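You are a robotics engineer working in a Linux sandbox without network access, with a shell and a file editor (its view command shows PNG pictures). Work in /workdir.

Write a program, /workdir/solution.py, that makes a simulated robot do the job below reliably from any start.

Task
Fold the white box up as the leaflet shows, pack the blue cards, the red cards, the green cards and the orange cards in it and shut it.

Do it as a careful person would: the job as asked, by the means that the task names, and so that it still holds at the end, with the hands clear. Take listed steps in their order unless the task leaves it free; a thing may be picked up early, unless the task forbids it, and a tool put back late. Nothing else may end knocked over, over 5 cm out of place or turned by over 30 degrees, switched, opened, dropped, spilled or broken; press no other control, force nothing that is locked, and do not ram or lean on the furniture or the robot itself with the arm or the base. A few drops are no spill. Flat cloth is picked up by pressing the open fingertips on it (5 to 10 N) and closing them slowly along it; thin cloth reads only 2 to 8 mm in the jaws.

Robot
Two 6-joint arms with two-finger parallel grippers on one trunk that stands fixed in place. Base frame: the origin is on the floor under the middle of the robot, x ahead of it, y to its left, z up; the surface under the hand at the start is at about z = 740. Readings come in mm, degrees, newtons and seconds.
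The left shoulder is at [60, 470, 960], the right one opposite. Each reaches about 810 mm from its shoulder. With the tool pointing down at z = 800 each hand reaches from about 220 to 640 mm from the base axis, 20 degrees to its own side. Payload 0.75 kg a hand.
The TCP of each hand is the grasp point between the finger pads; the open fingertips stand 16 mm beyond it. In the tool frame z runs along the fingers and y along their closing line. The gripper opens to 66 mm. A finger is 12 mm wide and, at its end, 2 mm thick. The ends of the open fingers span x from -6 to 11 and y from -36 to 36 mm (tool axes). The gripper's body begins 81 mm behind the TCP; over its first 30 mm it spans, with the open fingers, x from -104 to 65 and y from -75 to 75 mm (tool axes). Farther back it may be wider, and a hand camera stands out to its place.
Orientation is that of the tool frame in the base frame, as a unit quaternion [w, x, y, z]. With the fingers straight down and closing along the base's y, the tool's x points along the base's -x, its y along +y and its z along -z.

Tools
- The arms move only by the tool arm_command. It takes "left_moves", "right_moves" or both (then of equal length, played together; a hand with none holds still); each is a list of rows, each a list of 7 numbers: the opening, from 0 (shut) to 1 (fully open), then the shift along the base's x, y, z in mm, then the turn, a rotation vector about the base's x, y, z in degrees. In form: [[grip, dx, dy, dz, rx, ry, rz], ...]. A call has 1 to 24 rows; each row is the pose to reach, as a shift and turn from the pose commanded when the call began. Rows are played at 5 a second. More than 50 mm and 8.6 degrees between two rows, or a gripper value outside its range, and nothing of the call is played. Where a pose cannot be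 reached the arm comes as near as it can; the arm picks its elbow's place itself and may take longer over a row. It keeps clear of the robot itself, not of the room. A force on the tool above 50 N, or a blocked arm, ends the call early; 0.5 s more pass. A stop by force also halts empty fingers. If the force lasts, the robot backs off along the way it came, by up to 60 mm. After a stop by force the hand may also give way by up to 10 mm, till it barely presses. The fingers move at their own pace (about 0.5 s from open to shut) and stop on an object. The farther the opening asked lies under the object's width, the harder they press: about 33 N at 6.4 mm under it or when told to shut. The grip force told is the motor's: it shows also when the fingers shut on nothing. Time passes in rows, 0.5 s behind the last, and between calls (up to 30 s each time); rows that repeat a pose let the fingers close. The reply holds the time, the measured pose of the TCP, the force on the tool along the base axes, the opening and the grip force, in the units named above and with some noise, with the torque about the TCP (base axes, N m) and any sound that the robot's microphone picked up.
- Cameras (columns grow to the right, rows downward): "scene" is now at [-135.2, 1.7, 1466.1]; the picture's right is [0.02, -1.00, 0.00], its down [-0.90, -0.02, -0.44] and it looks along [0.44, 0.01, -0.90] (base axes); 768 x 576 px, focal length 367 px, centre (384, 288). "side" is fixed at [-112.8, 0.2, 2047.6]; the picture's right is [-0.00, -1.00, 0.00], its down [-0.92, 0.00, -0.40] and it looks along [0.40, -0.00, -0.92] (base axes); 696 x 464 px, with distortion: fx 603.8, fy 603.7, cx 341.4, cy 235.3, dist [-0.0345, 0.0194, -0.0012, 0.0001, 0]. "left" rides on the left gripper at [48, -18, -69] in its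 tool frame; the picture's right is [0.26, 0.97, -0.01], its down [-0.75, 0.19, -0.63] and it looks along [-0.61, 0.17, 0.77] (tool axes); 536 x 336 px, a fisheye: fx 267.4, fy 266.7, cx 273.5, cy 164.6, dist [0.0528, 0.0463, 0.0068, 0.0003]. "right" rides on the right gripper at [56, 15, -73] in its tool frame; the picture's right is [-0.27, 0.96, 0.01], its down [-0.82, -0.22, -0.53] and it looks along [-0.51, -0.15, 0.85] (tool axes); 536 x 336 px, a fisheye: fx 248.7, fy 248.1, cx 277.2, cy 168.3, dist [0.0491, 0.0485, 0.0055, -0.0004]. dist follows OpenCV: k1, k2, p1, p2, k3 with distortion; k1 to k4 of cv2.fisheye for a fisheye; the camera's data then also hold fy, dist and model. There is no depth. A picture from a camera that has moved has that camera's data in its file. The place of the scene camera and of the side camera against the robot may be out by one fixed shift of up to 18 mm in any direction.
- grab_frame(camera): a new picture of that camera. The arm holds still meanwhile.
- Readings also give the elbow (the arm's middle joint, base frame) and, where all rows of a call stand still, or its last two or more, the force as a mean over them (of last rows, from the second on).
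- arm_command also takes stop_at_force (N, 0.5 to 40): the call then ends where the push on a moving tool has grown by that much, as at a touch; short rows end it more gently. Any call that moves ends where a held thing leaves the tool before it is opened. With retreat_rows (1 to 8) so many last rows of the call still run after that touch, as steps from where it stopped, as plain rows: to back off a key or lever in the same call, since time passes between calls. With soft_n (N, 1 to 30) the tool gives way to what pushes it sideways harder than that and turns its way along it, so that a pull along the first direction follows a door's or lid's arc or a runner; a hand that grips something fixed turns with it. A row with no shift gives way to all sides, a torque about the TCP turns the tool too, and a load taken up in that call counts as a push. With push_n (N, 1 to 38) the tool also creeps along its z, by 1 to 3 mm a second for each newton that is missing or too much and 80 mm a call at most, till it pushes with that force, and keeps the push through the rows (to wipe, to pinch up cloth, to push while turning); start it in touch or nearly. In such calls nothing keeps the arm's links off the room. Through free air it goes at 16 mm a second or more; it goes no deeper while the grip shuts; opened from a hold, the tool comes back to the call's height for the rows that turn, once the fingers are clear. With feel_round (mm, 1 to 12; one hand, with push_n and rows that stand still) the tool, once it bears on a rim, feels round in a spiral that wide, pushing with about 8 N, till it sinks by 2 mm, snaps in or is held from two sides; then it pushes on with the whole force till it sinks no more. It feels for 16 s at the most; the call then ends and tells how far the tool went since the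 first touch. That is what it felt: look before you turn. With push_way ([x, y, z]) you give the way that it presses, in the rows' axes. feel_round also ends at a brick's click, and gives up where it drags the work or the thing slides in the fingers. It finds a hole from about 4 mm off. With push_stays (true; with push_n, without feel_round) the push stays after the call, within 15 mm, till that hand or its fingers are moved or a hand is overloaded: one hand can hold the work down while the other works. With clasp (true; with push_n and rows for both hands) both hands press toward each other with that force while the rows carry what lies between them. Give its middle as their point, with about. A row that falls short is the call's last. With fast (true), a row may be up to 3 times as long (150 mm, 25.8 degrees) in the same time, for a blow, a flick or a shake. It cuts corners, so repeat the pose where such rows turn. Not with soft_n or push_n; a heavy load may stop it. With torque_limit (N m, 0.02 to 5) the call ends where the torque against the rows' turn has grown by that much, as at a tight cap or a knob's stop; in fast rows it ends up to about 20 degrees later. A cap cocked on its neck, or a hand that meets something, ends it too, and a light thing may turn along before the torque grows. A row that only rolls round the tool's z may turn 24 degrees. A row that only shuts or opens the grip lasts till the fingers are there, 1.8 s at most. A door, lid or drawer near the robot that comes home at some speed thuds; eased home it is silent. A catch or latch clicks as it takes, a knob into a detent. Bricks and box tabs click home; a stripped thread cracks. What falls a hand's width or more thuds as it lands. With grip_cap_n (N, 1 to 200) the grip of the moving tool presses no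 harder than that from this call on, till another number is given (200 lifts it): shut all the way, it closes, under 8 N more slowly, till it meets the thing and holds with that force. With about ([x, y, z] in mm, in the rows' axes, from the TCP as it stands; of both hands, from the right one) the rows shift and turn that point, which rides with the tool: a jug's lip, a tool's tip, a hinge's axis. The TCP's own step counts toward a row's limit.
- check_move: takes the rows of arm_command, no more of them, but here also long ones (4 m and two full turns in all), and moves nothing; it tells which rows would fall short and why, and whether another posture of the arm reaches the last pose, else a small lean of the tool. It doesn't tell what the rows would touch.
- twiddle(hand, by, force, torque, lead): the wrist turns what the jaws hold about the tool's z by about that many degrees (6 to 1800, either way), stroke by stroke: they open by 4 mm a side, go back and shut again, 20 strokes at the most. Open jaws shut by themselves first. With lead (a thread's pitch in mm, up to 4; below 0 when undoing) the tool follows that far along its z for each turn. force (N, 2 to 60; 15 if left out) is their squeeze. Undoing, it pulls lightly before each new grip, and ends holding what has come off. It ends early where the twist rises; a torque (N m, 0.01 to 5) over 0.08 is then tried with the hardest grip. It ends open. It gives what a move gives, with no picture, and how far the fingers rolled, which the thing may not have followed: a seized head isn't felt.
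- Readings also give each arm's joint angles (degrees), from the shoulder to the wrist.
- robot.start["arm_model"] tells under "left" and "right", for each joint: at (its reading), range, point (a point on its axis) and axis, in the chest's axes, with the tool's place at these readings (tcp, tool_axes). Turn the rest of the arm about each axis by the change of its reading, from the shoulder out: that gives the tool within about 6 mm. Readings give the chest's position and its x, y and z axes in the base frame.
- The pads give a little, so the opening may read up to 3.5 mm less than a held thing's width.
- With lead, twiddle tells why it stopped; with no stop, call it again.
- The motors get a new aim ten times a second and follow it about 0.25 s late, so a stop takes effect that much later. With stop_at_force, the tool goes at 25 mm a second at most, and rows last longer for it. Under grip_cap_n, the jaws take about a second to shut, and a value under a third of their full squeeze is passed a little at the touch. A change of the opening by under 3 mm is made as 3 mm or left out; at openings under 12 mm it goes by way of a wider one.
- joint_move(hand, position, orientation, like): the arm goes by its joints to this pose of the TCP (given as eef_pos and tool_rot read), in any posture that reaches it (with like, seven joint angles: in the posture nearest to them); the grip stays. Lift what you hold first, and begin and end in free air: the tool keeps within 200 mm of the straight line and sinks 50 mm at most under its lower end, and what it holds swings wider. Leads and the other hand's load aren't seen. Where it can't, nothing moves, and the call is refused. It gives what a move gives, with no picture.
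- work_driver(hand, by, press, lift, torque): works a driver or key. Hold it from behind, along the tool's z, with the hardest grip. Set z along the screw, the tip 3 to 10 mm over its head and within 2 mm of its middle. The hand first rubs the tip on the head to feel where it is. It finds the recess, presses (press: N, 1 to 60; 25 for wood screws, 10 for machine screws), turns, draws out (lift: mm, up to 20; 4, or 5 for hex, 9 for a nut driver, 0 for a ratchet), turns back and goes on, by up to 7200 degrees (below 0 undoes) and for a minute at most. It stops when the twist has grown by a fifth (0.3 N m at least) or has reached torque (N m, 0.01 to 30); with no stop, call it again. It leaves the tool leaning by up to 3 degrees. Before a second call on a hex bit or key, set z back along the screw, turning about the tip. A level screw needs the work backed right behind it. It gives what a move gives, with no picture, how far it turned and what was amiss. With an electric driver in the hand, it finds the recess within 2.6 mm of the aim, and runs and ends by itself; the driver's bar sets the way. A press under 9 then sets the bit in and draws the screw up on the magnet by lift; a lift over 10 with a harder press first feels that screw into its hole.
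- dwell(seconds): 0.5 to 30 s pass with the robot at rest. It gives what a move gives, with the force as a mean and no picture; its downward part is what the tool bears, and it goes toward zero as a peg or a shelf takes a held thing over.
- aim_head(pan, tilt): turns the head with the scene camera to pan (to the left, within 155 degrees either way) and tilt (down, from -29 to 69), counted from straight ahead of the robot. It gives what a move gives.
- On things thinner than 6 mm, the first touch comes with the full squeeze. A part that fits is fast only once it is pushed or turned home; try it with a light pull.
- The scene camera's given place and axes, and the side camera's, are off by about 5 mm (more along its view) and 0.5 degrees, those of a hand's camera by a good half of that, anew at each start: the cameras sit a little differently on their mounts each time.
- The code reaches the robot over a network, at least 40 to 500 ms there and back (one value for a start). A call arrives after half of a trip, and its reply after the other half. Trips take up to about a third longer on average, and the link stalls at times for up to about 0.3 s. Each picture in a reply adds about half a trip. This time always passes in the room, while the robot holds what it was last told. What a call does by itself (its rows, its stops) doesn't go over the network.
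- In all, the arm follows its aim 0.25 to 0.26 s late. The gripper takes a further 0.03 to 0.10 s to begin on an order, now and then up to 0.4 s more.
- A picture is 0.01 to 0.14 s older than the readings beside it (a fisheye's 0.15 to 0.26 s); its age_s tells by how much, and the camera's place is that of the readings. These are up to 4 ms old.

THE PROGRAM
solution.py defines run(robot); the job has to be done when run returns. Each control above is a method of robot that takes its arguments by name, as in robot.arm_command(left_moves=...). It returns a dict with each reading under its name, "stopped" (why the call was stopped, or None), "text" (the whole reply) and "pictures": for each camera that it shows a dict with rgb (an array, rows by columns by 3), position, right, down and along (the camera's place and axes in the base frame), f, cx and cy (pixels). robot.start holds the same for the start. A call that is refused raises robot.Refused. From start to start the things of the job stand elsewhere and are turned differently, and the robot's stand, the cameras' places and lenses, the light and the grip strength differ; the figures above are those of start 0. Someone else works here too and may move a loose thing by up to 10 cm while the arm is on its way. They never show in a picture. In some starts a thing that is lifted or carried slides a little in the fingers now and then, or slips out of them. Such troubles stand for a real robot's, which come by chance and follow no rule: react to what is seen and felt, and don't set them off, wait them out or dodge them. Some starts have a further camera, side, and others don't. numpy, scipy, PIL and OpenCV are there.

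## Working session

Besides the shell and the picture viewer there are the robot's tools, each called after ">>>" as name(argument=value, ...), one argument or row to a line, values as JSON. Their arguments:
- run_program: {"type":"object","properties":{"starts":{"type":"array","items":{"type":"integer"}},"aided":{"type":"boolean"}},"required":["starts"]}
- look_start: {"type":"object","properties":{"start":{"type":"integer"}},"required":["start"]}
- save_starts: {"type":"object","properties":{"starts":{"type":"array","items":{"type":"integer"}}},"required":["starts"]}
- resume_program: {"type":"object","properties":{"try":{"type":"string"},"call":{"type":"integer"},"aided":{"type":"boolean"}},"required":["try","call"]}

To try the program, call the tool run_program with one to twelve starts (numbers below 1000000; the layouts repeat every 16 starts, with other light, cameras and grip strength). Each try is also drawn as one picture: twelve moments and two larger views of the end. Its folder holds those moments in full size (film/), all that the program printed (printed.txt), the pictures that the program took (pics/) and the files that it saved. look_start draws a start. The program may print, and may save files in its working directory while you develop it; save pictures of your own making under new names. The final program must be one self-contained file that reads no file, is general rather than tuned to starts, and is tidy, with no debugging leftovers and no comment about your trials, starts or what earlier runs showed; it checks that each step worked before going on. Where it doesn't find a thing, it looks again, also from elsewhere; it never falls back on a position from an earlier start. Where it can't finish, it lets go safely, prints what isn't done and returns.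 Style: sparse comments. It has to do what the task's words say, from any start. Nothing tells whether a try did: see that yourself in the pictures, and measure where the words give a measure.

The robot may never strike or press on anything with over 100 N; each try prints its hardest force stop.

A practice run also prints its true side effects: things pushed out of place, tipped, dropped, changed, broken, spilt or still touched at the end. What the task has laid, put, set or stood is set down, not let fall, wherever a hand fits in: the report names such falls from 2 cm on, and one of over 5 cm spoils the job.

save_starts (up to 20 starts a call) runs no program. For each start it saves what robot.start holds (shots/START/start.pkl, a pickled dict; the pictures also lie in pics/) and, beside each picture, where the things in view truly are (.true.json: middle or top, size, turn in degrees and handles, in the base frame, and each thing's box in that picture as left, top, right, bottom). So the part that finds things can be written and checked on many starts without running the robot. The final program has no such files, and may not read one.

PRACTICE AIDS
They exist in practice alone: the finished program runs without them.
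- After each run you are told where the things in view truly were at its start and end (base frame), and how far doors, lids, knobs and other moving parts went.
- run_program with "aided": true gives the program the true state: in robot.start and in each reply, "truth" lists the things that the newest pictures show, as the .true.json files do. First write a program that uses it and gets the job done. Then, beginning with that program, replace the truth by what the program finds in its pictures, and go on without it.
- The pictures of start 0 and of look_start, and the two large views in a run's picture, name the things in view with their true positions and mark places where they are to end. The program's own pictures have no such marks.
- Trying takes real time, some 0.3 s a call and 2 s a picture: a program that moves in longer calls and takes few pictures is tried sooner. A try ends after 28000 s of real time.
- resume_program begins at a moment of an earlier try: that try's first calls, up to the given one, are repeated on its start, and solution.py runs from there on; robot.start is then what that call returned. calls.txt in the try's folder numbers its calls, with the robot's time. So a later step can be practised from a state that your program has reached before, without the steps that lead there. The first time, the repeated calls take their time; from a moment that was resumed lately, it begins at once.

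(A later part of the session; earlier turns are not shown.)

```bash
cd /workdir && cat src/e_steps.py
```

```text
# ----------------------------------------------------------------- the job

class Job(Bench):
    # panel: (width, angle to fold to, least angle at rest, place along the crease,
    #         stance of the folding hand, point and stance of the holding hand)
    FLAPS = {
        'near side': (49.2, 140, 55, -38, (-8, 30, -90), (62, -50), (0, -25, 90)),
        'far side': (49.2, 140, 55, -52, (6, -26, 90), (-58, -35), (0, 31, -90)),
        'near wing': (41.9, 182, 84, 4, (-8, -30, 90), (65, 226), (0, 28, -90)),
        'far wing': (41.9, 178, 84, 10, (6, 30, -90), (-58, 195), (0, -30, 90)),
        'flap': (41.0, 126, 42, 0, (0, 12, 0), (0, 143), (-5, -31, 0)),
    }
    # panel: (the panel by which the box is tipped over its crease, the place on that one,
    #         the stance of the hand there, the share of the tilt that this hand follows)
    LEVERS = {
        'near side': ('far side', -50, (6, -25, 90), 0.3),
        'far side': ('near side', 35, (0, 28, -90), 0.3),
        'near wing': ('far wing', 12, (6, 29, -90), 0.3),
        'far wing': ('near side', 30, (0, -22, 90), 0.9),
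        'flap': ('near side', 20, (0, -22, 90), 0.7),
    }
    # ear: (stance of the folding hand, point and stance of the holding hand)
    EARS = {
        'near front ear': ((2, -15, 90), (-58, 50), (0, 22, 90)),
        'near back ear': ((2, 35, -90), (-56, -28), (0, -12, -90)),
        'far front ear': ((0, -25, 90), (60, 50), (0, 30, 90)),
        'far back ear': ((-12, 38, -90), (60, -25), (0, -18, -90)),
    }

    def steps(self):
        """Each step: what it is, how it is done, how it is checked, and what these two take."""
        def folds(action, names):
            return [(f'folding the {name}', action, self.is_folded, name) for name in names]

        return [('finding the box', self.calibrate, None),
                ('laying the box ready', self.lay_ready, None, -75, 30),
                *folds(self.fold_flap, ('near side', 'far side')),
                *folds(self.fold_ear, self.EARS),
                ('raising the front wall', self.raise_front, self.is_raised),
                ('locking the inner wall', self.lock_front, self.is_locked),
                *folds(self.fold_flap, ('near wing', 'far wing', 'flap')),
                *((f'packing the {colour} cards', self.pack, self.is_packed, colour)
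                  for colour in HUES),
                ('squaring the wings', self.square_wings, None),
                ('lifting the back wall', self.raise_back, self.is_back_raised),
                ('shutting the lid', self.shut, self.is_shut)]

    def insist(self, what, action, check, *args, tries=5):
        def attempt(call, *args):
            try:
                return call(*args) in (None, True)
            except (Trouble, self.rig.robot.Refused, ValueError, cv2.error) as trouble:
                print(f'{what}: {trouble}')
                DBG('TROUBLE', what, trouble, TRUTH())
                if call != self.let_go:
                    attempt(self.let_go)
                return False

        for _ in range(tries):
            smooth = attempt(action, *args)
            if attempt(check, *args) if check else smooth:
                CKPT(self, what)
                return
            DBG('AGAIN', what)
        raise Unfinished(what)

    def lay_ready(self, y=-75, spare=0, reach=(415, 426)):
        edge = np.polyval(self.table_edge, (y + 25) * self.lid_arm.side)
        self.slide_box(np.clip(edge + 108, *reach), y, spare)

    def is_folded(self, name):
        shapes = [{name: angle} for angle in range(0, 125, 4)]
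        if name in self.FLAPS:
            self.look(shapes)
            return self.box.angles[name] > self.FLAPS[name][2]
        self.look(shapes, [{PANELS[name][0]: angle} for angle in range(58, 83, 4)])
        return self.box.angles[name] > 70

    # --------------------------------------------- sides, wings and lid flap

    def margin(self, name):
        """How far a flat panel's cut edge lies within the table's near edge."""
        width, _, _, place, *_ = self.FLAPS[name]
        x, y, _ = apply(self.box.pose, self.spot(name, 0, width, place)[0])
        return x - np.polyval(self.table_edge, y)

    def on_panel(self, name, point, gap, force=(0, 0, 0), level=False):
        """The outer fingertip of the folding hand on a point.

        At the table's near edge the hand is held almost level: the inner fingertip
        then rests on the board and keeps the outer one from dropping over that edge.
        """
        stance = self.FLAPS[name][4]
        finger = np.sign(attitude(*stance)[:, 1] @ crease(name)[1])
        if level and -11 < self.margin(name) < 22:
            stance = (-2.7, *stance[1:])
        return self.aim(point, stance, gap, finger, force)

    def break_crease(self, name, holder, arm):
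        """Pins a panel to the table and tips the box over its crease, by a wall or a cut edge."""
        def tipped(angle, force=0):
            turn, lean = rot(-angle * axis), stance + follow * angle * toward
            return self.aim(hinge + turn @ (point - hinge), lean, gap, finger, -force * turn @ out)

        handle, place, stance, follow = self.LEVERS[name]
        (hinge, toward, axis), out = crease(name), crease(handle)[1]
        finger = np.sign(attitude(*stance)[:, 1] @ out)
        if 'near' in name:
            point = self.spot(handle, 0, self.FLAPS[handle][0], place)[0] - 5 * UP
            off, gap, squeeze = 7, 58, 12
        else:
            point, off, gap, squeeze = self.spot(handle, 90, 31, place)[0], 36, 0, 0
        clear = self.aim(point + off * out + UP, stance, 64, finger)
        pin, pinning = self.FLAPS[name][3:5]
        self.hold(holder, self.spot(name, 0, 12, pin)[0][:2], np.multiply(pinning, (0.3, 1, 1)))
        self.move({arm: self.way(arm, clear.moved(14 * UP))})
        self.move({arm: [clear, tipped(0)]}, step=4)
        self.move({arm: [tipped(0, squeeze)],
                   holder: [self.push(holder, 0.6 * squeeze * out - 28 * UP)]}, rest=2)
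        SHOW(self, 'handle', arm, finger)
        self.move({arm: [tipped(a, squeeze) for a in range(2, 39, 4)]}, step=6)
        SHOW(self, 'tipped', arm, finger)
        lost = arm.gap < 0.7 or norm(difference(arm.pose, arm.aim.pose)[:3]) > 25
        expect(not lost, f'the {handle} slipped off the fingers')
        self.move({arm: [tipped(a, squeeze) for a in range(32, -1, -4)]}, step=10)
        self.move({arm: [tipped(0)], holder: [self.push(holder, -28 * UP)]})
        self.move({holder: [holder.aim.moved(), holder.aim.moved(10 * UP)]})
        self.move({arm: [clear.moved(4 * UP)]}, step=4, rest=2)
        self.box.angles[name] = 8
        self.withdraw(arm, holder)
        self.locate()
        DBG('levered', name, ERR(self))

    def pry(self, name, arm, holder):
        """Breaks the crease of a panel that overhangs the table, by pressing its cut edge up."""
        def edge(angle, squeeze, lift=3):
            point = self.spot(name, angle, width, place)[0]
            return self.on_panel(name, point - 6 * UP, 62, lift * UP - squeeze * out)

        (width, _, _, place, *_), out = self.FLAPS[name], crease(name)[1]
        self.move({arm: [edge(0, 7, 0), edge(0, 17, 0)],
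                   holder: [holder.aim] * 3 + [self.push(holder, 9 * out - 30 * UP)]}, step=3)
        self.move({arm: [edge(10, 17), edge(19, 16)]}, step=2)
        SHOW(self, 'overhang', arm)
        self.move({arm: [edge(27, 11), edge(36, 5)], holder: [self.push(holder, -28 * UP)]}, step=2)
        SHOW(self, 'pried', arm)

    def fold_flap(self, name):
        """Breaks a panel's crease, gets a fingertip under its edge and turns it over."""
        def arc(angle, force):
            point, along, across = self.spot(name, angle, width - 13 * (angle >= 80), place)
            push = across * min(1, angle / 100 + 0.2) - along * (angle < 50)
            return self.on_panel(name, point - 10 * UP * (angle < 80),
                                 np.interp(angle, (50, 135), (64, 24)), force * push)

        width, most, _, place, stance, *held = self.FLAPS[name]
        arm, holder = [self.front_arm, self.lid_arm][::1 if stance[1] < 0 else -1]
        start, out, _ = self.spot(name, 0, width, place)
        self.lay_ready(-75 if 'side' in name else -125)
        if self.box.angles[name] < 5 and self.margin(name) > -11:
            self.break_crease(name, arm, holder)
            self.lay_ready(-75 if 'side' in name else -125)
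        self.hold(holder, *held)
        self.move({arm: self.way(arm, self.on_panel(name, start + 7 * out + 5 * UP, 64))})
        self.move({arm: [self.on_panel(name, start + 5 * out, 64, -3 * UP, level=True),
                         self.on_panel(name, start, 62, -3 * UP - 7 * out, level=True)]}, step=4)
        if self.box.angles[name] < 5:
            self.pry(name, arm, holder)
        self.move({arm: [arc(a, 8 if 'near' in name and a > 50 else 5)
                         for a in np.linspace(18, most, 9)]}, step=6)
        SHOW(self, 'folded', arm)
        self.move({arm: [arc(a, 0) for a in np.linspace(most, most / 2 - 12, 6)]}, step=10)
        self.box.angles[name] = most / 2
        self.withdraw(arm, holder)

    # ------------------------------------------------------------------ ears

    def fold_ear(self, name):
        """Sweeps an ear round and pinches it flat on its side, so that it springs back square."""
        def at(angle, depth, gap, side, force=0):
            point, _, across = self.spot(name, angle, 33, 4 * s, depth, **{PANELS[name][0]: side})
            return self.aim((*point[:2], 31), stance, gap, finger, force * across * [1, 1, 0])

        stance, *held = self.EARS[name]
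        arm, holder = [self.front_arm, self.lid_arm][::1 if 'front' in name else -1]
        s = ENDS[name.split()[0]]
        finger = -s * np.sign(attitude(*stance)[0, 1])
        self.lay_ready()
        self.hold(holder, *held, gap=60, force=30)
        self.move({arm: self.way(arm, at(0, -28, 5, 66))})
        self.move({arm: [at(0, -12, 5, 83, 1), at(15, -12, 5, 83, 3), at(40, -12, 20, 83, 2)]}, 8)
        self.move({arm: [at(60, -10, 40, 80, 1.5), at(90, -9, 60, 72, 1.5)]}, step=8)
        self.move({arm: [at(115, -8, 58, 72, 1), at(140, -5, 40, 80)]}, step=8)
        self.move({arm: [at(160, -2, 26, 80), at(172, -1.5, 4, 81)]}, step=5, rest=3)
        SHOW(self, 'pinch', arm, finger)
        self.move({arm: [at(160, -2, 26, 80), at(140, -5, 45, 80), at(115, -8, 58, 72),
                         at(90, -9, 60, 68), at(70, -10, 60, 66)]}, step=8)
        self.box.angles[name] = 90
        self.withdraw(arm, holder)

    # ------------------------------------------------------------ front wall

    FRONTS = [{'front': front, 'top': top, 'inner': inner}
              for front in (0, 8, 16, 24, 30, 36, 42, 48, 56, 66, 78, 90)
              for top, inner in ((0, 0), (16, 2), (32, 4), (45, 4), (58, 4), (70, 4), (82, 4),
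                                 (10, 82), (55, 56), (82, 56), (84, 96))]

    def on_side(self, u, gap, height=3, finger=0, force=0):
        return self.aim((u, 25, height), (0, 22, 90), gap, finger, -force * UP)

    def take_side(self):
        """Pinches the near side upright and pins the box to the table by it."""
        arm, side = self.lid_arm, self.on_side
        self.move({arm: self.way(arm, side(-116, 52, 78), 100)}, step=30)
        self.confirm()
        self.move({arm: [side(-116, 52, 6)]})
        self.move({arm: [side(-98, 44, 3, -1, 6), side(-104, 8, 3, -1, 6), side(-106, 0, force=6),
                         side(-106, 0, force=28)]}, step=4, rest=1)
        SHOW(self, 'side', arm)
        expect(arm.gap > 0.7, 'the near side is not between the fingers')
        slack, self.box.angles['near side'] = self.box.angles['near side'], 90
        self.locate()
        DBG('located', ERR(self))
        self.box.angles['near side'] = slack

    def free_side(self):
        arm, side = self.lid_arm, self.on_side
        self.move({arm: [side(-106, 0, 4)]}, rest=1)
        self.move({arm: [side(-106, 14, 7)]}, rest=1)
        self.move({arm: [side(-106, 14, 17), side(-114, 48, 23)]}, step=6, rest=1)
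        self.withdraw(arm)

    def raise_front(self):
        """Stands the front wall up and creases the inner wall so that it stays bent over."""
        def push(front, top=0, force=3):
            reach = np.interp(front, (45, 80), (52, 44))
            point, along, across = self.spot('top', top, reach, front=front)
            return self.aim(point + [0, 3.5, -9], (0, np.interp(front, (50, 90), (-22, -5)), 0), 64,
                            -1, force * across - 4 * along * (front < 45))

        arm, holder = self.front_arm, self.lid_arm
        self.lay_ready(-125)
        self.take_side()
        self.move({arm: self.way(arm, self.aim((0, -194, 12), (0, -22, 0), 64, -1))})
        self.move({holder: [self.on_side(-106, 0), self.on_side(-106, 0, 25)],
                   arm: [self.aim((0, -192, 0), (0, -22, 0), 64, -1)]}, step=6)
        self.work_against(holder, arm, [push(6, force=0), push(8, force=0)], 4)
        SHOW(self, 'under', arm, -1)
        self.move({holder: [self.on_side(-106, 0), self.on_side(-106, 0, force=28)]}, step=6)
        self.work_against(holder, arm, [push(a) for a in (15, 22, 30, 38)], 5)
        SHOW(self, 'lifted', arm, -1)
        self.work_against(holder, arm, [push(a, force=2) for a in range(50, 91, 10)], 8)
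        for force in (5, 9, 13):
            self.work_against(holder, arm, [push(90, 32, force)], 4, 1)
            SHOW(self, 'broken', arm, -1)
            if self.tip(arm, -1)[1] > -55:
                break
        self.crease_top(arm, holder)
        self.move({arm: self.rise(arm, 115)}, step=15)
        self.free_side()

    def crease_top(self, arm, holder):
        """Takes the inner wall, lays the front wall back by it and presses the two together."""
        def handle(front, lean, gap=0):
            point = self.spot('front', front, 49.3, 40, 0)[0]
            return self.aim(point + [0, 30 * sin(lean), 30 * cos(lean)], (0, lean, 0), gap)

        def press(top, lean, gap, force=0):
            point, _, across = self.spot('top', top, 32, 40, front=0)
            return self.aim(point, (0, lean, 0), gap, -1, force * across)

        self.work_against(holder, arm, [handle(72, 15, 40)], 8)
        self.move({arm: [handle(72, 15)]}, rest=3)
        SHOW(self, 'grip', arm)
        if arm.gap > 0.7:
            self.move({arm: [handle(a, 38 - 0.3 * a) for a in (60, 45, 30, 15, 0)]}, step=7)
            SHOW(self, 'laid', arm)
            self.move({arm: [press(130, 36, 14), press(145, 20, 26, 3), press(160, 5, 28, 6),
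                             press(175, 0, 28, 8)]}, step=5, rest=1)
            SHOW(self, 'over', arm, -1)
            self.move({arm: [press(top, 0, 38) for top in (170, 145, 120, 90)]}, step=8)
            self.box.angles.update(front=20, top=82, inner=4)

    def is_raised(self):
        self.look(self.FRONTS)
        return self.box.angles['front'] > 10 and self.box.angles['top'] > 60

    def lock_front(self):
        """Rolls the inner wall over the ears while both sides are kept upright."""
        arm, holder = self.front_arm, self.lid_arm
        self.lay_ready(-125)
        self.take_side()
        self.square_corner(arm, holder)
        if self.roll_in(arm, holder) and self.flatten(arm, holder):
            self.press_home(arm)
        self.move({arm: [self.push(arm, -8 * UP)]}, grip_cap_n=200)
        self.free_side()
        self.move({arm: [arm.aim.moved(3 * UP), arm.aim.moved(3 * UP, gap=OPEN)]}, rest=3)
        self.move({arm: self.rise(arm, 100)}, step=10)

    def square_corner(self, arm, holder):
        """One finger stands the far side up, the other the front wall, whose top traps the ears."""
        def corner(u, angle, inward=0, forward=0):
            _, v, z = self.spot('front', angle, 49.3, depth=0)[0]
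            return self.aim((u, v - 7.5, z - 19), (0, 0, -40), 64, -1, (-inward, forward, 0))

        self.move({arm: self.way(arm, self.aim((100, -146, 8), (0, 0, -40), 64, -1), 100)})
        self.work_against(holder, arm, [corner(100, 28), corner(99, 40, 0, 2.5),
                                        corner(98, 52, 0, 3.5), corner(73, 52, 6, 3.5)], 5, 1)
        SHOW(self, 'side', arm, 1)
        self.work_against(holder, arm, [corner(73, 70, 4.5, 8), corner(73, 90, 3, 10)], 5, 1)
        SHOW(self, 'corner', arm, -1)
        self.work_against(holder, arm, [
            corner(73, 90, 0, 8), self.aim((73, -87, 32), (-24, -25, -50), 66, -1, (0, 8, 0)),
            self.aim((71, -83.5, 32), (0, -38, 0), 66, -1, (0, 8, 0))], 6)
        SHOW(self, 'swung', arm, -1)

    def roll_in(self, arm, holder):
        """One finger backs the front wall while the other turns the inner wall down onto it."""
        def roll(v, z, forward, down):
            span = v + 83.5, max(0, z - 31)
            return self.aim((70, v, z), (0, -heading(span), 0), norm(span), 1, (0, forward, -down))

        self.work_against(holder, arm, [roll(-48, 68, 8, 0), roll(-49.5, 54, 7.5, 2)], 5, 1)
        SHOW(self, 'backed', arm, 1)
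        self.work_against(holder, arm, [roll(-49, 44, 7, 7), roll(-51, 36, 5, 9),
                                        roll(-55, 29, 3, 7)], 4, 1)
        SHOW(self, 'rolled', arm, 1)
        return self.tip(arm, 1)[2] < 42 and arm.gap < 42

    def flatten(self, arm, holder):
        """Squeezes the inner wall upright by its edge; rocking eases its tabs over the floor."""
        def foot(lean, gap, force, height=3):
            aim = self.aim((26, width - 82, height), (0, lean, 0), max(gap, width + 0.3 * lean), 1)
            return aim.moved(gap=gap, force=-force * UP)

        for _ in range(9):
            width = min(arm.gap, 28)
            for force in (9, 14, 20):
                self.work_against(holder, arm, [foot(12, width + 12, force)], 5)
                SHOW(self, 'low', arm, 1)
                if self.tip(arm, 1)[2] < 5:
                    break
            width = np.clip(width - 3, 9, 23)
            self.move({arm: [foot(12, width + 4, 8)] * 2 + [foot(12, 0, 8)]}, step=5, rest=2)
            SHOW(self, 'sq', arm, 1)
            width = max(9, arm.gap - 6)
            self.move({arm: [foot(a, 0, 3, 6.5 - a / 4) for a in range(10, -1, -1)]}, rest=1)
            SHOW(self, 'rock', arm, 1)
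            if arm.gap < 10:
                return arm.gap > 5
        return False

    def press_home(self, arm):
        """Pinches the double wall and strokes it down till the tabs click into their slots."""
        def wall(height, gap, force=0):
            return self.aim((26, -78.2, height), (0, 0, 0), gap, force=-force * UP)

        self.move({arm: [wall(5, 0)]}, rest=5, grip_cap_n=6)
        SHOW(self, 'eased', arm)
        for squeeze in (10, 18, 200):
            self.move({arm: [arm.aim.moved(2 * UP, gap=14)]}, rest=2)
            self.move({arm: [wall(24, 14)]}, step=6)
            self.move({arm: [wall(24, 0)]}, rest=4, grip_cap_n=squeeze)
            for force in (14, 22, 29, 35, 40):
                self.move({arm: [wall(21, 0, force)]}, rest=2)
                SHOW(self, 'push %d %d' % (squeeze, force), arm)
                if self.rig.clicks >= 2 or self.tip(arm)[2] < 15:
                    break
            self.move({arm: [wall(self.tip(arm)[2], 0)]})
            if self.rig.clicks >= 2:
                break
        self.box.angles.update({'front': 90, 'top': 84, 'inner': 96,
                                'near side': 90, 'far side': 90})

    def is_locked(self):
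        self.look(self.FRONTS, *([{f'{end} side': a} for a in range(62, 95, 4)] for end in ENDS))
        if self.box.angles['front'] < 80:
            self.rig.clicks = 0
        return self.rig.clicks > 0

    # --------------------------------------------------------------- packing

    def pack(self, colour):
        """The packs go in two stacks of two."""
        self.lay_ready(-25, reach=(400, 418))
        self.find_packs()
        below = [pack.place + UP * pack.size[2] for pack in self.packed.values()]
        u = (-40, 40, 40, -40)[len(below)]
        level = max([BOARD] + [top[2] for top in below if top[0] * u > 0])
        goal = frame(apply(self.box.pose, (u, 6, level)), rot(UP * heading(self.box.pose[:, 1])))
        self.carry_pack(colour, goal, 64)
        self.packed[colour] = Pack(inv(self.box.pose) @ goal, self.packs.pop(colour).scale)

    def is_packed(self, colour):
        self.park()
        view = self.locate()
        KEEP('packed', view=view, box=self.box, colour=colour, packed=self.packed)
        pack = self.packed.pop(colour, None)
        if pack and shows_colour(view, self.box, pack, colour):
            self.packed[colour] = pack
            DBG('lies', PERR(self, colour, Pack(self.box.pose @ pack.pose, pack.scale)))
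        return colour in self.packed

    # ------------------------------------------------------------------- lid

    WINGS = 'near wing', 'far wing'
    LIDS = [{'back': back, 'lid': lid, 'flap': 90 if lid > 70 else 60} for back, lid in (
        *product(range(0, 49, 8), (0, 20, 35)), *product(range(44, 77, 8), range(44, 61, 4)),
        (82, 62), (86, 76), (87, 80), (87, 84), (88, 88), (88, 93))]

    def square_wings(self):
        """A wing that has been pushed open since it was folded would land on the side."""
        for name in self.WINGS:
            if not self.is_folded(name):
                self.fold_flap(name)
                expect(self.is_folded(name), f'the {name} stands open')

    def raise_back(self):
        """Breaks the back wall's crease by lifting the lid by its flap."""
        def by_flap(angle, force=0, gap=0):
            point, _, across = self.spot('back', angle, 202, depth=0)
            lean = 20 - 0.7 * angle
            return self.aim(point + [0, 20 * sin(lean), 20 * cos(lean)], (0, lean, 0), gap,
                            force=force * across)

        arm, holder = self.lid_arm, self.front_arm
        self.lay_ready(-25, reach=(400, 418))
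        stack = max(pack.place[2] + pack.size[2] for pack in self.packed.values())
        self.hold(holder, (-40, -15), (-10, -30, 0), 0, 22, stack)
        self.move({arm: self.way(arm, by_flap(0, gap=44), 110)})
        self.move({arm: [by_flap(0)]}, rest=2)
        expect(arm.gap > 0.7, 'the flap is not between the fingers')
        self.move({arm: [by_flap(a, 1) for a in range(10, 61, 10)]}, step=12)
        SHOW(self, 'raised', arm)
        self.move({arm: [by_flap(a) for a in (50, 40, 30, 22)]}, step=14)
        self.move({arm: [arm.aim.moved(gap=60)]}, rest=2)
        self.box.angles['back'] = 18
        self.withdraw(arm, holder, height=135)

    def is_back_raised(self):
        self.look(self.LIDS)
        return self.spot('lid', self.box.angles['lid'], 153)[0][2] > 35

    def behind(self, back, lid, force=(0, 0, 0), off=0):
        """One fingertip on the lid's outside; once that leans in, the other backs the box."""
        if back + lid < 89:
            edge = self.spot('lid', lid, 153, back=back)[0]
            return self.aim(edge + [0, off - 4, -22], (0, 40, 0), np.clip(edge[2] - 80, 0, 64), -1)
        point = self.spot('lid', lid, 55, depth=-3 - off, back=back)[0]
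        lean = np.degrees(np.arccos(max(cos(40), (83.5 - point[1]) / 64)))
        return self.aim(point, (0, lean, 0), 64, -1, force)

    def before(self, v, z, lean, force=(0, 0, 0)):
        """Both fingertips side by side, coming from the front with their leading corners."""
        return self.aim((0, v - 5 * cos(lean), z - 10 * sin(lean)), (0, -lean, 90), 60, force=force)

    def shut(self):
        """Pushes the lid over and tucks its flap in; the hands take turns at backing the box."""
        arm, helper = self.lid_arm, self.front_arm
        back, lid = self.box.angles['back'], self.box.angles['lid']
        self.move({arm: [self.behind(back, lid, off=45).moved(70 * UP)],
                   helper: [self.before(-125, 130, 45), self.before(-115, 75, 45)]}, step=30)
        self.confirm()
        if back + lid < 166:
            self.push_over(arm, helper, back, min(lid, 58))
            self.tuck(arm, helper)
        self.move({helper: [self.before(-50, 105, 35)]})
        self.move({helper: [self.before(-50, 72, 35, -2 * UP)]}, step=6)
        self.move({arm: [self.behind(90, 64, off=40)]}, step=10)
        for force in (3, 6, 10):
            self.move({helper: [self.before(-50, 58, 35, -force * UP)]}, step=3, rest=1)
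            SHOW(self, 'shut', helper)
            if not 55 < self.tip(helper)[2] < 62:
                break
        self.move({helper: [self.before(-50, z, 35) for z in (60, 75, 100)]}, step=6)
        self.box.angles.update(self.LIDS[-1])

    def push_over(self, arm, helper, back, lid):
        behind = self.behind
        self.move({arm: [behind(back, lid, off=45)], helper: [self.before(-95, 42, 45)]})
        self.move({helper: [self.before(-84, 42, 45)]}, step=4)
        self.move({arm: [behind(a, lid) for a in (*np.arange(back, 85, 10), 88, 90)]}, step=12)
        self.move({arm: [behind(90, a, (0, -2.5 * cos(a), -2.5 * sin(a)))
                         for a in np.linspace(lid, 64, 7)]}, step=5)
        SHOW(self, 'ajar', arm, -1)
        expect(difference(arm.pose, arm.aim.pose)[2] < 9, 'the lid does not come down')
        self.move({helper: [self.before(-125, 50, 45), self.before(-130, 100, 25)]})
        self.box.angles.update(back=90, lid=59, flap=60)

    def tuck(self, arm, helper):
        """Bends the flap down and takes it in behind the front wall; the lid comes along."""
        def glance(lids, flaps):
            self.move({helper: [self.before(-115, 125, 20)]}, rest=2)
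            self.measure([self.rig.view('scene'), self.rig.view(helper.hand)],
                         [{'back': 90 - a, 'lid': lid + a} for a in (0, 5) for lid in lids],
                         [{'flap': flap} for flap in flaps])
            return map(self.box.angles.get, ('back', 'lid', 'flap'))

        def on_flap(lid, flap, force):
            _, v, z = self.spot('flap', flap, 36, 0, -3, lid=lid)[0]
            return self.before(v, max(58, z), 20, (0, force, 0))

        back, lid, flap = glance(range(48, 69), range(30, 71, 5))
        ajar = back + lid - 86
        self.move({helper: [on_flap(lid, flap - 25, 0)]})
        self.move({helper: [on_flap(lid, flap + (104 - flap) * k / 5, 0.7 * k) for k in range(6)],
                   arm: [self.behind(90, ajar, (0, -1 - 0.6 * k, -2)) for k in range(6)]}, rest=1)
        SHOW(self, 'tuck', helper)
        self.move({helper: [on_flap(a, 108, 3.5) for a in np.linspace(lid, 166 - back, 6)],
                   arm: [*(self.behind(90, a, (0, -4, -3)) for a in np.linspace(ajar, 79, 6)),
                         self.behind(90, 82, (0, -4, -4))]}, rest=2)
        SHOW(self, 'in', helper)
        self.move({helper: [self.before(-80, 60, 20), self.before(-95, 70, 20)],
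                   arm: [self.behind(90, 82, -4 * UP)]}, step=8)
        self.box.angles.update(back=90, lid=80, flap=95)
        back, lid, flap = glance(range(72, 88), (40, 50, 55, 60, 95))
        expect(back + lid > 166.5 and flap > 72, 'the flap did not go in')

    def is_shut(self):
        views = self.look(self.LIDS)
        inside = self.box.bent(dict.fromkeys(self.WINGS, 90))
        outside = [inside.bent({name: angle}) for name in self.WINGS for angle in (0, -20)]
        return (inside.angles['back'] + inside.angles['lid'] > 175.5
                and max(support(views, box) for box in outside) < support(views, inside) + 30)


def run(robot):
    job = Job(robot)
    steps = job.steps()
    try:
        while steps:
            job.insist(*steps[0])
            steps.pop(0)
    except Unfinished:
        print('Not done:', ', '.join(step[0] for step in steps))
    try:
        job.park()
    except Trouble as trouble:
        print(f'parking the hands: {trouble}')
```

```bash
cd /workdir && cat src/d_job.py
```

```text
# --------------------------------------------------------- the work bench

class Bench:
    """Keeps track of the box and the packs, and moves the hands about them."""

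    def __init__(self, robot):
        self.rig = Rig(robot)
        self.box = self.lid_arm = self.front_arm = self.table_edge = None
        self.packs, self.packed = {}, {}

    def move(self, paths, step=25, rest=0, **options):
        self.rig.move(paths, step, rest, **options)

    def aim(self, *args, **options):
        return Aim.at(self.box.pose, *args, **options)

    def spot(self, name, angle, out, along=0, depth=-BOARD / 2, **others):
        """In the box frame: a point of a panel, the panel's outward direction and its normal."""
        pose = Box(np.eye(4), self.box.angles).bent({**others, name: angle}).frames()[name]
        point, outward, axis = crease(name)
        return (apply(pose, point + out * outward + along * abs(axis) + depth * UP),
                pose[:3, :3] @ outward, pose[:3, 2])

    def tip(self, arm, finger=0):
        side = finger * np.sign(np.linalg.det(self.box.pose))
        return apply(inv(self.box.pose) @ arm.pose, TIP + [0, side * arm.gap / 2, 0])

    def raised(self, aim, height):
        return aim.moved(UP * max(0, self.box.pose[2, 3] + height + TIP[2] - aim.pose[2, 3]))

    def rise(self, arm, height=85):
        return [arm.aim.moved(), self.raised(arm.aim, height)]

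    def way(self, arm, aim, height=85):
        return [*self.rise(arm, height), self.raised(aim, height), aim]

    def push(self, arm, force):
        return arm.aim.moved(force=self.box.pose[:3, :3] @ force)

    def work_against(self, holder, arm, aims, step, rest=0):
        """Moves one hand while the holding hand counters its sideways push on the box."""
        def counter(aim):
            force = -1.3 * aim.force * [1, 1, 0]
            twist = np.cross(apply(aim.pose, TIP) - apply(pose, TIP), force)[2]
            return Aim(pose, holder.aim.gap, force + holder.aim.force * UP, twist)

        pose, rows = holder.aim.pose, arm.rows(aims, step)
        self.move({arm: rows, holder: [*map(counter, rows)]}, rest=rest)

    def park(self, *arms):
        for arm in self.rig.arms.values():
            arm.trim = np.zeros(6)
        self.move({arm: [Aim.at(np.eye(4), (250, 400 * arm.side, 960), (0, 0, 0), OPEN)]
                   for arm in arms or self.rig.arms.values()}, step=30)

    def post(self, arm, out=1):
        """Where a hand waits at its end of the box, looking along it."""
        s = 1 if arm is self.lid_arm else -1
        return self.aim((0, 87 + 213 * s + (69 * s - 11) * out, 160), (0, 0, -90 * s), OPEN)

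    def withdraw(self, *arms, height=100):
        for arm in arms:
            if norm(difference(self.post(arm).pose, arm.aim.pose)) > 20:
                self.move({arm: [*self.rise(arm, height), self.post(arm)]}, step=30)

    def let_go(self):
        arms = self.rig.arms.values()
        self.move({arm: [arm.aim.moved(gap=min(OPEN, arm.gap + 20) if arm.gap > 1 else 0)]
                   for arm in arms}, rest=3, grip_cap_n=200)
        if self.box:
            self.move({arm: self.rise(arm, 130) for arm in arms}, step=15)

    def survey(self):
        self.park()
        for pan in (0, 25, -25):
            self.rig.take(self.rig.robot.aim_head(pan=pan, tilt=52))
            self.box = find_blank(self.rig.view('scene'))
            if self.box:
                break
        if pan:
            self.rig.take(self.rig.robot.aim_head(pan=0, tilt=52))
        expect(self.box, 'the flat box is nowhere to be seen')
        order = HANDS if np.linalg.det(self.box.pose) > 0 else HANDS[::-1]
        self.lid_arm, self.front_arm = (self.rig.arms[hand] for hand in order)
        DBG('survey', self.box.pose[:3, 3], heading(self.box.pose[:, 0]), TRUTH())

    def calibrate(self):
        """Uses the flat blank as a target to bring the arms and the cameras into one frame."""
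        self.survey()
        sights = self.sight(self.front_arm, -1, -70) + self.sight(self.lid_arm, 1, 170)
        view = self.rig.view('scene')
        expect(agreement(view, self.box).mean() > 0.2, 'the box was moved')
        told = inv(self.rig.head_error) @ view.pose
        view.pivot, view.doubt = self.box.pose[:3, 3], (20, 0.6)
        Fit([view], self.box, [1e-3] * 6)
        pose = self.adjust(sights)
        self.rig.head_error = pose @ inv(self.box.pose) @ view.pose @ inv(told)
        self.box, view.pose = Box(pose), self.rig.head_error @ told
        self.table_edge = table_front(view, pose[2, 3])
        KEEP('cal', view=view, box=self.box)
        DBG('table', np.array(self.table_edge) * [100, 1], pose[:3, 3], ERR(self))

    def sight(self, arm, s, v):
        """In several postures: the arm's joint readings, and its tool as seen against the blank."""
        stops = [((-30, v, 110), (-15, 15 * s, 0)),
                 ((60, v, 70), (-15, 30 * s, 45 * s)),
                 ((50, v + 30 * s, 60), (-5, 35 * s, 90 * s)),
                 ((-90, v, 70), (-10, 20 * s, 90 * s)),
                 ((-70, v + 50 * s, 60), (0, 5 * s, 0)),
                 ((-20, v - 30 * s, 90), (-25, 20 * s, -45 * s)),
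                 ((-30, v + 30 * s, 80), (-10, 10 * s, -90 * s))]
        x, y, z = apply(self.box.pose, (0, v, 0))
        mirror = self.lid_arm.side
        over = frame((np.clip(x, 380, 430), y - mirror * v, z), np.diag([1, mirror, 1]))
        error, sights = np.eye(4), []
        for k, (point, stance) in enumerate(stops):
            aim = Aim.at(over, point, stance, OPEN)
            if k and arm.strain(aim) > 45:
                continue
            self.move({arm: [aim]}, step=30, rest=2)
            view = self.rig.picture(arm.hand)
            if k == 0:
                arm.mount = frame(finger_shift(view, arm.reading))
            camera = arm.mount @ inv(arm.reading) @ view.pose
            view.pose = error @ arm.pose @ camera
            view.pivot, view.doubt = arm.pose[:3, 3], (12, 3)
            fit = Fit([view], self.box, [1e-3] * 6, reaches=(40, 30, 16, 8, 5, 3))
            KEEP('sight', view=view, box=self.box, counts=fit.counts, total=fit.total, spread=fit.spread, agree=agreement(view, self.box).mean())
            if fit.counts[0] > 60 and fit.spread[6:9].max() < 1:
                seen = view.pose @ inv(camera)
                error = frame(difference(seen, arm.pose)[:3])
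                sights.append((arm, arm.measured, inv(self.box.pose) @ seen))
        self.park(arm)
        DBG('sights', arm.hand, len(sights), arm.mount[:3, 3])
        expect(len(sights) >= 3, f'the {arm.hand} camera did not find the box')
        return sights

    def adjust(self, sights):
        """Finds the joints' offsets that suit the sights; returns the blank's true pose."""
        centre = self.box.pose[:3, 3]
        prior = np.array([20, 20, 20, 0.3, 0.3, 2] + [0.6, 0.8, 0.8, 2, 2, 2, 0.35, 0.35, 0.35] * 2)
        level = np.r_[0, 0, 0, np.degrees(np.cross(self.box.pose[:3, 2], UP)), np.zeros(18)]

        def misfits(x):
            pose, rows = nudge(x[:6], centre) @ self.box.pose, []
            for arm, q, seen in sights:
                own = x[6:].reshape(2, 9)[HANDS.index(arm.hand)]
                tool = arm.forward(q + own[:6]) @ frame(axes=rot(own[6:]))
                rows.append(difference(pose @ seen, tool) / [1.3, 1.3, 1.3, 0.3, 0.3, 0.3])
            return np.r_[np.ravel(rows), (x - level) / prior]

        x = least_squares(misfits, level, loss='soft_l1', f_scale=2, x_scale=prior).x
        DBG('adjust', x, misfits(x)[:-24].reshape(-1, 6).std(0))
        for arm, own in zip(self.rig.arms.values(), x[6:].reshape(2, 9)):
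            arm.q = arm.q - arm.offset + own[:6]
            arm.offset, arm.mount = own[:6], frame(axes=rot(own[6:])) @ arm.mount
            arm.aim = Aim(arm.forward(arm.q), arm.aim.gap)
        return nudge(x[:6], centre) @ self.box.pose

    def locate(self, shapes=()):
        """Finds the box again in the head camera's picture; returns that picture."""
        def fitted(box):
            return Fit([view], box, (10, 10, 0.01, 0.01, 0.01, 3)).box

        view = self.rig.view('scene')
        box = fitted(self.box)
        if agreement(view, box).mean() < 0.3 or norm(difference(box.pose, self.box.pose)) > 10:
            for guess in map(self.box.bent, ({}, *shapes[::1 + len(shapes) // 9])):
                box = max(box, fitted(guess), fitted(search(view, guess, range(-45, 46, 3))),
                          key=lambda b: agreement(view, b).sum())
        self.box = box
        return view

    def confirm(self):
        """With a hand about to touch the box: is it still where it was?"""
        known = self.box
        view = self.locate()
        change = difference(self.box.pose, known.pose)
        KEEP('confirm', view=view, box=self.box, known=known)
        expect(norm(change[:2]) < 7 and abs(change[5]) < 3, 'the box was moved')
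        self.box = known

    def measure(self, views, *choices):
        """Fits the box and its creases; each choice lists the shapes that a part may have."""
        KEEP('look', views=views, box=self.box, choices=choices)
        doubt = (3, 3, 0.01, 0.01, 0.01, 1)
        self.box = Fit(views, self.box, doubt, reaches=(5, 3, 2)).box
        for shapes in choices:
            self.box = max(map(self.box.bent, shapes), key=lambda box: support(views, box))
            hinges = {name: 4 for name in shapes[0] if name != 'top'}
            self.box = Fit(views, self.box, doubt, hinges, (5, 3, 2)).box
        DBG('look', [int(100 * agreement(view, self.box).mean()) for view in views], ERR(self))
        expect(agreement(views[0], self.box).mean() > 0.1, 'the box does not look as it should')

    def look(self, *choices):
        """Measures the box from above and from both ends, with the hands clear."""
        arms = self.front_arm, self.lid_arm
        self.withdraw(*arms)
        views = [self.locate(*choices[:1])]
        self.move({arm: [self.post(arm, 0)] for arm in arms}, step=30, rest=2)
        views += map(self.rig.view, HANDS)
        self.move({arm: [self.post(arm)] for arm in arms}, step=30)
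        self.measure(views, *choices)
        return views

    def hold(self, arm, point, stance, gap=0, force=28, height=BOARD):
        """Pins the box to the table; fingertips set apart also keep it from turning."""
        self.move({arm: self.way(arm, self.aim((*point, 75), stance, gap), 100)}, step=30)
        self.confirm()
        down = self.aim((*point, height), stance, gap)
        self.move({arm: [down.moved(UP * 12), down.moved(UP * 5), down,
                         down.moved(force=-force * UP)]}, step=18)

    def slide_box(self, x, y, spare=0):
        """Brings the box, square to the robot, to a place where both arms can work on it."""
        for slack in (1, 1.3, 1.7, 2.2):
            pose = self.box.pose
            step = np.r_[x, y * self.lid_arm.side, 0, 0, 0, 0] - np.r_[
                pose[:2, 3], 0, 0, 0, heading(pose[:, 0])]
            if max(-step[0] / 6, step[0] / 9, abs(step[1]) / 12, abs(step[5]) / 4.5) < slack:
                return
            goal = nudge(step, pose[:3, 3]) @ pose
            if norm(step[:2]) > 25 or spare:
                self.clear_way(goal, spare)
            if self.box.angles['front'] > 80:
                self.slide_by_wall(self.front_arm, (-30, -78.2, 22), (-15, 0, 0), goal)
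            elif self.box.angles['near side'] > 50:
                self.slide_by_wall(self.lid_arm, (-108.5, 15, 16), (0, 22, 90), goal, splay=10)
            else:
                self.slide_by_ends(goal)
            self.box, spare = Box(goal, self.box.angles), 0
            self.look()
        raise Trouble('the box did not slide')

    def slide_by_ends(self, goal):
        """Takes the flat blank along between two fingertips that press on its ends."""
        def ends(arm, s):
            choices = [[Aim.at(pose, (0, 70.7 + 253.8 * s, 0), (-lean, 12 * s, 0), 64, s)
                        for pose in (self.box.pose, goal)] for lean in (0, 8, 16, 24)]
            return min(choices, key=lambda aims: sum(map(arm.strain, aims)))

        hovers, slides = {}, {}
        for arm, s in (self.lid_arm, 1), (self.front_arm, -1):
            (a, b), out = ends(arm, s), s * self.box.pose[:3, 1]
            hovers[arm] = self.way(arm, a.moved(8 * out + 60 * UP), 110)
            slides[arm] = [a.moved(7 * out + 8 * UP), a.moved(6 * out, force=-4 * UP),
                           a.moved(force=-4 * UP), a.moved(force=-4 * UP - 4 * out),
                           *(a.moved(force=-down * UP - 8 * out) for down in (4, 3, 2, 1)),
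                           *(a.moved(height * UP, force=-8 * out) for height in range(7)),
                           *(a.toward(b, t).moved(7 * UP, force=-8 * out)
                             for t in np.linspace(0, 1, 14)),
                           b.moved(force=-8 * out), b.moved(force=-4 * out), b.moved(8 * out)]
        self.move(hovers, step=30)
        self.confirm()
        self.move(slides, step=15)
        self.move({arm: self.rise(arm, 110) for arm in slides})

    def slide_by_wall(self, arm, point, stance, goal, splay=0):
        def straddle(pose):
            return Aim.at(pose, np.subtract(point, (splay, 0, 0)), stance, 40 + splay)

        self.move({arm: self.way(arm, self.raised(straddle(self.box.pose), 72), 100)}, step=30)
        self.confirm()
        self.move({arm: [straddle(self.box.pose)]}, step=15)
        self.move({arm: [Aim.at(self.box.pose, point, stance, 0)]}, step=4, rest=2)
        expect(0.7 < arm.gap < 13, 'the wall is not between the fingers')
        self.move({arm: [Aim.at(goal, point, stance, 0)]}, step=12)
        self.move({arm: [straddle(goal)]}, step=4, rest=2)
        self.move({arm: self.rise(arm)})

    # ------------------------------------------------------------- packs

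    def find_packs(self):
        wanted = [colour for colour in HUES if colour not in self.packed]
        self.packs = {}
        self.park()
        for pan in (0, 30, -30):
            if pan:
                self.rig.take(self.rig.robot.aim_head(pan=pan, tilt=52))
            view = self.rig.view('scene') if pan else self.locate()
            taken = [apply(self.box.pose, pack.place) for pack in self.packed.values()]
            taken += [pack.place for pack in self.packs.values()]
            self.packs.update(spot_packs(view, self.box, self.table_edge, wanted, taken))
            KEEP('packs', view=view, box=self.box, packs=self.packs, taken=taken, wanted=wanted)
            wanted = [colour for colour in wanted if colour not in self.packs]
            if not wanted:
                break
        if pan:
            self.rig.take(self.rig.robot.aim_head(pan=0, tilt=52))
        DBG('packs', *[PERR(self, c, p) for c, p in self.packs.items()], *wanted)

    def seen(self, colour):
        expect(colour in self.packs, f'the {colour} cards are nowhere to be seen')
        return self.packs[colour]

    def clear_way(self, goal, spare):
        """Sets aside the packs that lie where the box is to go."""
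        known = self.box.pose
        self.find_packs()
        expect(norm(difference(self.box.pose, known)) < 8, 'the box was moved')
        shape = np.vstack(Box(np.eye(4), self.box.angles).corners())
        if self.box.angles['near side'] <= 50:
            shape = np.vstack([shape, (0, -197, 0), (0, 338, 0)])
        ground = np.vstack([apply(pose, shape)
                            for pose in (known, goal, goal @ frame((0, spare, 0)))])
        for colour in sorted(self.packs, key=lambda c: -abs(self.packs[c].place[1])):
            if overlap(self.seen(colour).footprint(20 if spare else 8), ground):
                self.carry_pack(colour, self.free_place(colour, ground), 30)
                self.park()

    def free_place(self, colour, ground):
        pack = self.packs[colour]
        arm = self.arm_for(pack)
        others = [ground] + [p.footprint() for c, p in self.packs.items() if c != colour]
        places = [(x, y * arm.side, self.box.pose[2, 3])
                  for x in range(290, 581, 10) for y in range(250, 441, 10)
                  if x > np.polyval(self.table_edge, y * arm.side) + 55]
        for place in sorted(places, key=lambda p: norm(p - pack.place)):
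            room = Pack(frame(place), pack.scale).footprint(27)
            if not any(overlap(room, other) for other in others):
                return frame(place)
        raise Trouble(f'there is no room to set the {colour} cards aside')

    def arm_for(self, pack):
        return self.rig.arms['left' if pack.place[1] > 0 else 'right']

    @staticmethod
    def on_pack(pose, lean, gap=OPEN, height=0):
        return Aim.at(pose, (-7 * sin(lean), 0, 5 + height), (lean, 0, 0), gap)

    @staticmethod
    def swing(start, end):
        """From one aim to another, turning about the vertical alone so that a pack stays level."""
        step = (end.numbers() - start.numbers()) * [1, 1, 1, 0, 0, 1]
        return [Aim(nudge(step * t, start.pose[:3, 3]) @ start.pose, 0)
                for t in np.linspace(0, 1, 6)]

    def plan_carry(self, arm, start, end, height):
        """The easiest way to carry a pack by its long sides: (start, end, lean), or None."""
        def ways(pose):
            ahead = heading(pose[:3, 3] - arm.points[1])
            return [p for p in (pose, pose @ frame(axes=rot(UP * 180)))
                    if abs(heading(p[:, 0])) < 160 and abs(heading(p[:, 0]) - ahead) < 165]

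        best, plan, leans = np.inf, None, range(-20 if height > 50 else -35, 31, 5)
        for a, b, lean in product(ways(start), ways(end), leans):
            strains = [*map(arm.strain, self.swing(self.on_pack(a, lean), self.on_pack(b, lean)))]
            cost = 2 * abs(lean) + max(strains) + strains[0] + strains[-1]
            if max(strains) < 90 and cost < best:
                best, plan = cost, (a, b, lean)
        return plan

    def inspect(self, arm, colour):
        """Measures a pack with the camera of the hand that hovers over it."""
        view, pack = self.rig.view(arm.hand), self.packs[colour]
        KEEP('inspect', view=view, pack=pack, colour=colour, box=self.box)
        yaws = heading(pack.pose[:, 0]) + np.arange(-90, 90, 5)
        pack = fit_pack(view, pack.place, yaws, 40, 2, (0.93, 1, 1.07), 0.005)
        score = pack.score
        pack = fit_pack(view, pack.place, heading(pack.pose[:, 0]) + np.arange(-4, 5), 5, 1)
        DBG('inspect', round(score * 100), PERR(self, colour, pack))
        change = difference(pack.pose, self.packs[colour].pose)
        as_known = norm(change[:2]) < 15 and abs(change[5]) < 15
        expect(score > (1.1 if as_known else 1.35), f'the {colour} cards were moved')
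        self.packs[colour] = pack
        return as_known

    def bring_near(self, arm, colour):
        """Moves a far pack toward the shoulder, if need be with the fingertips hooked behind it."""
        def blocked(shift):
            swept = np.vstack([pack.footprint(), pack.footprint(20) + shift])
            return sum(overlap(swept, other) for other in others)

        def hook(place):
            lean = np.interp(norm((arm.points[1] - place)[:2]), (540, 690), (0, 36))
            return Aim.at(frame(place), UP * 6,
                          (lean * cos(home), lean * sin(home), 10 * arm.side), 0)

        pack = self.packs[colour]
        home = heading(arm.points[1] - pack.place)
        others = self.box.corners() + [p.footprint() for c, p in self.packs.items() if c != colour]
        shift = min((rot(UP * (home + turn)) @ [length, 0, 0] for length in (90, 70)
                     for turn in (0, 15, -15, 30, -30, 45, -45)), key=blocked)
        goal, way = frame(shift) @ pack.pose, unit(shift)
        if self.plan_carry(arm, pack.pose, goal, 8):
            return self.carry_pack(colour, goal, 8)
        edge = ((pack.footprint() - pack.place) @ way).min()
        aims = [hook(pack.place + s * way) for s in np.arange(edge - 30, edge + norm(shift), 6)]
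        aims = [aim for aim in aims if arm.strain(aim) < 125]
        expect(aims, f'the {colour} cards are out of reach')
        DBG('hook', colour, shift, len(aims))
        self.move({arm: self.way(arm, aims[0].moved(UP * 25), 70)}, step=30)
        self.move({arm: [*aims, aims[-1].moved(UP * 30 - 8 * way)]}, step=8)
        self.move({arm: self.rise(arm)})
        self.find_packs()

    def take_pack(self, arm, colour, goal, height):
        doubted = False
        for _ in range(7):
            plan = self.plan_carry(arm, self.seen(colour).pose, goal, height)
            if not plan:
                self.bring_near(arm, colour)
                continue
            start, end, lean = plan
            DBG('grasp', colour, heading(start[:, 0]), heading(end[:, 0]), lean)
            back = np.interp(lean, (-35, -10, 30), (100, 15, 55))
            hover = self.on_pack(start @ frame((-back, 0, 0)), max(lean, -10), height=55)
            self.move({arm: self.way(arm, hover, 70)}, step=30, rest=2)
            if self.inspect(arm, colour):
                break
            doubted = not doubted
            if doubted:
                self.move({arm: self.rise(arm, 130)})
                self.find_packs()
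        else:
            raise Trouble(f'the {colour} cards are out of reach')
        pack = self.packs[colour]
        turn = wrap(heading(pack.pose[:, 0]) - heading(start[:, 0]), 180)
        pose = frame(pack.place, start[:3, :3] @ rot(UP * turn))
        self.move({arm: [self.on_pack(pose, lean, height=45)]}, step=12)
        for aside in (0, 2.5, -2.5):
            grasp = self.on_pack(pose @ frame((0, aside, 0)), lean)
            self.move({arm: [grasp.moved(UP * 22)]}, step=12)
            self.rig.settle(arm)
            self.move({arm: [grasp]}, step=6)
            SHOW(self, 'down', arm)
            if arm.pose[2, 3] < grasp.pose[2, 3] + 7:
                break
        else:
            raise Trouble(f'a finger landed on the {colour} cards')
        self.move({arm: [grasp.moved(gap=0)]}, rest=3)
        expect(44 < arm.gap < 64, f'the {colour} cards are not between the fingers')
        return end, lean

    def carry_pack(self, colour, goal, height):
        """Takes a pack and sets it down at a goal, coming to it at that height over the table."""
        def check():
            expect(arm.gap > width - 4, f'the {colour} cards slipped out of the fingers')

        def carry_to(down):
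            self.move({arm: [self.raised(arm.aim, height + 5)]}, step=12)
            check()
            self.move({arm: self.swing(arm.aim, self.raised(down, height + 5))}, step=20)
            self.rig.settle(arm)
            check()
            self.move({arm: [down, down.moved(force=-3 * UP)]}, step=8)
            SHOW(self, 'set', arm)
            check()
            expect(arm.pose[2, 3] < down.pose[2, 3] + 16, f'the {colour} cards caught on something')

        arm = self.arm_for(self.seen(colour))
        end, lean = self.take_pack(arm, colour, goal, height)
        width, source = arm.gap, arm.aim
        try:
            carry_to(self.on_pack(end, lean, 0))
        except Trouble:
            check()
            carry_to(source)
            raise
        self.move({arm: [arm.aim.moved(gap=min(OPEN, width + 8))]}, rest=3)
        self.move({arm: self.rise(arm)}, step=15)
        self.packs[colour] = Pack(end, (width + 1.2) / PACK[1])
```

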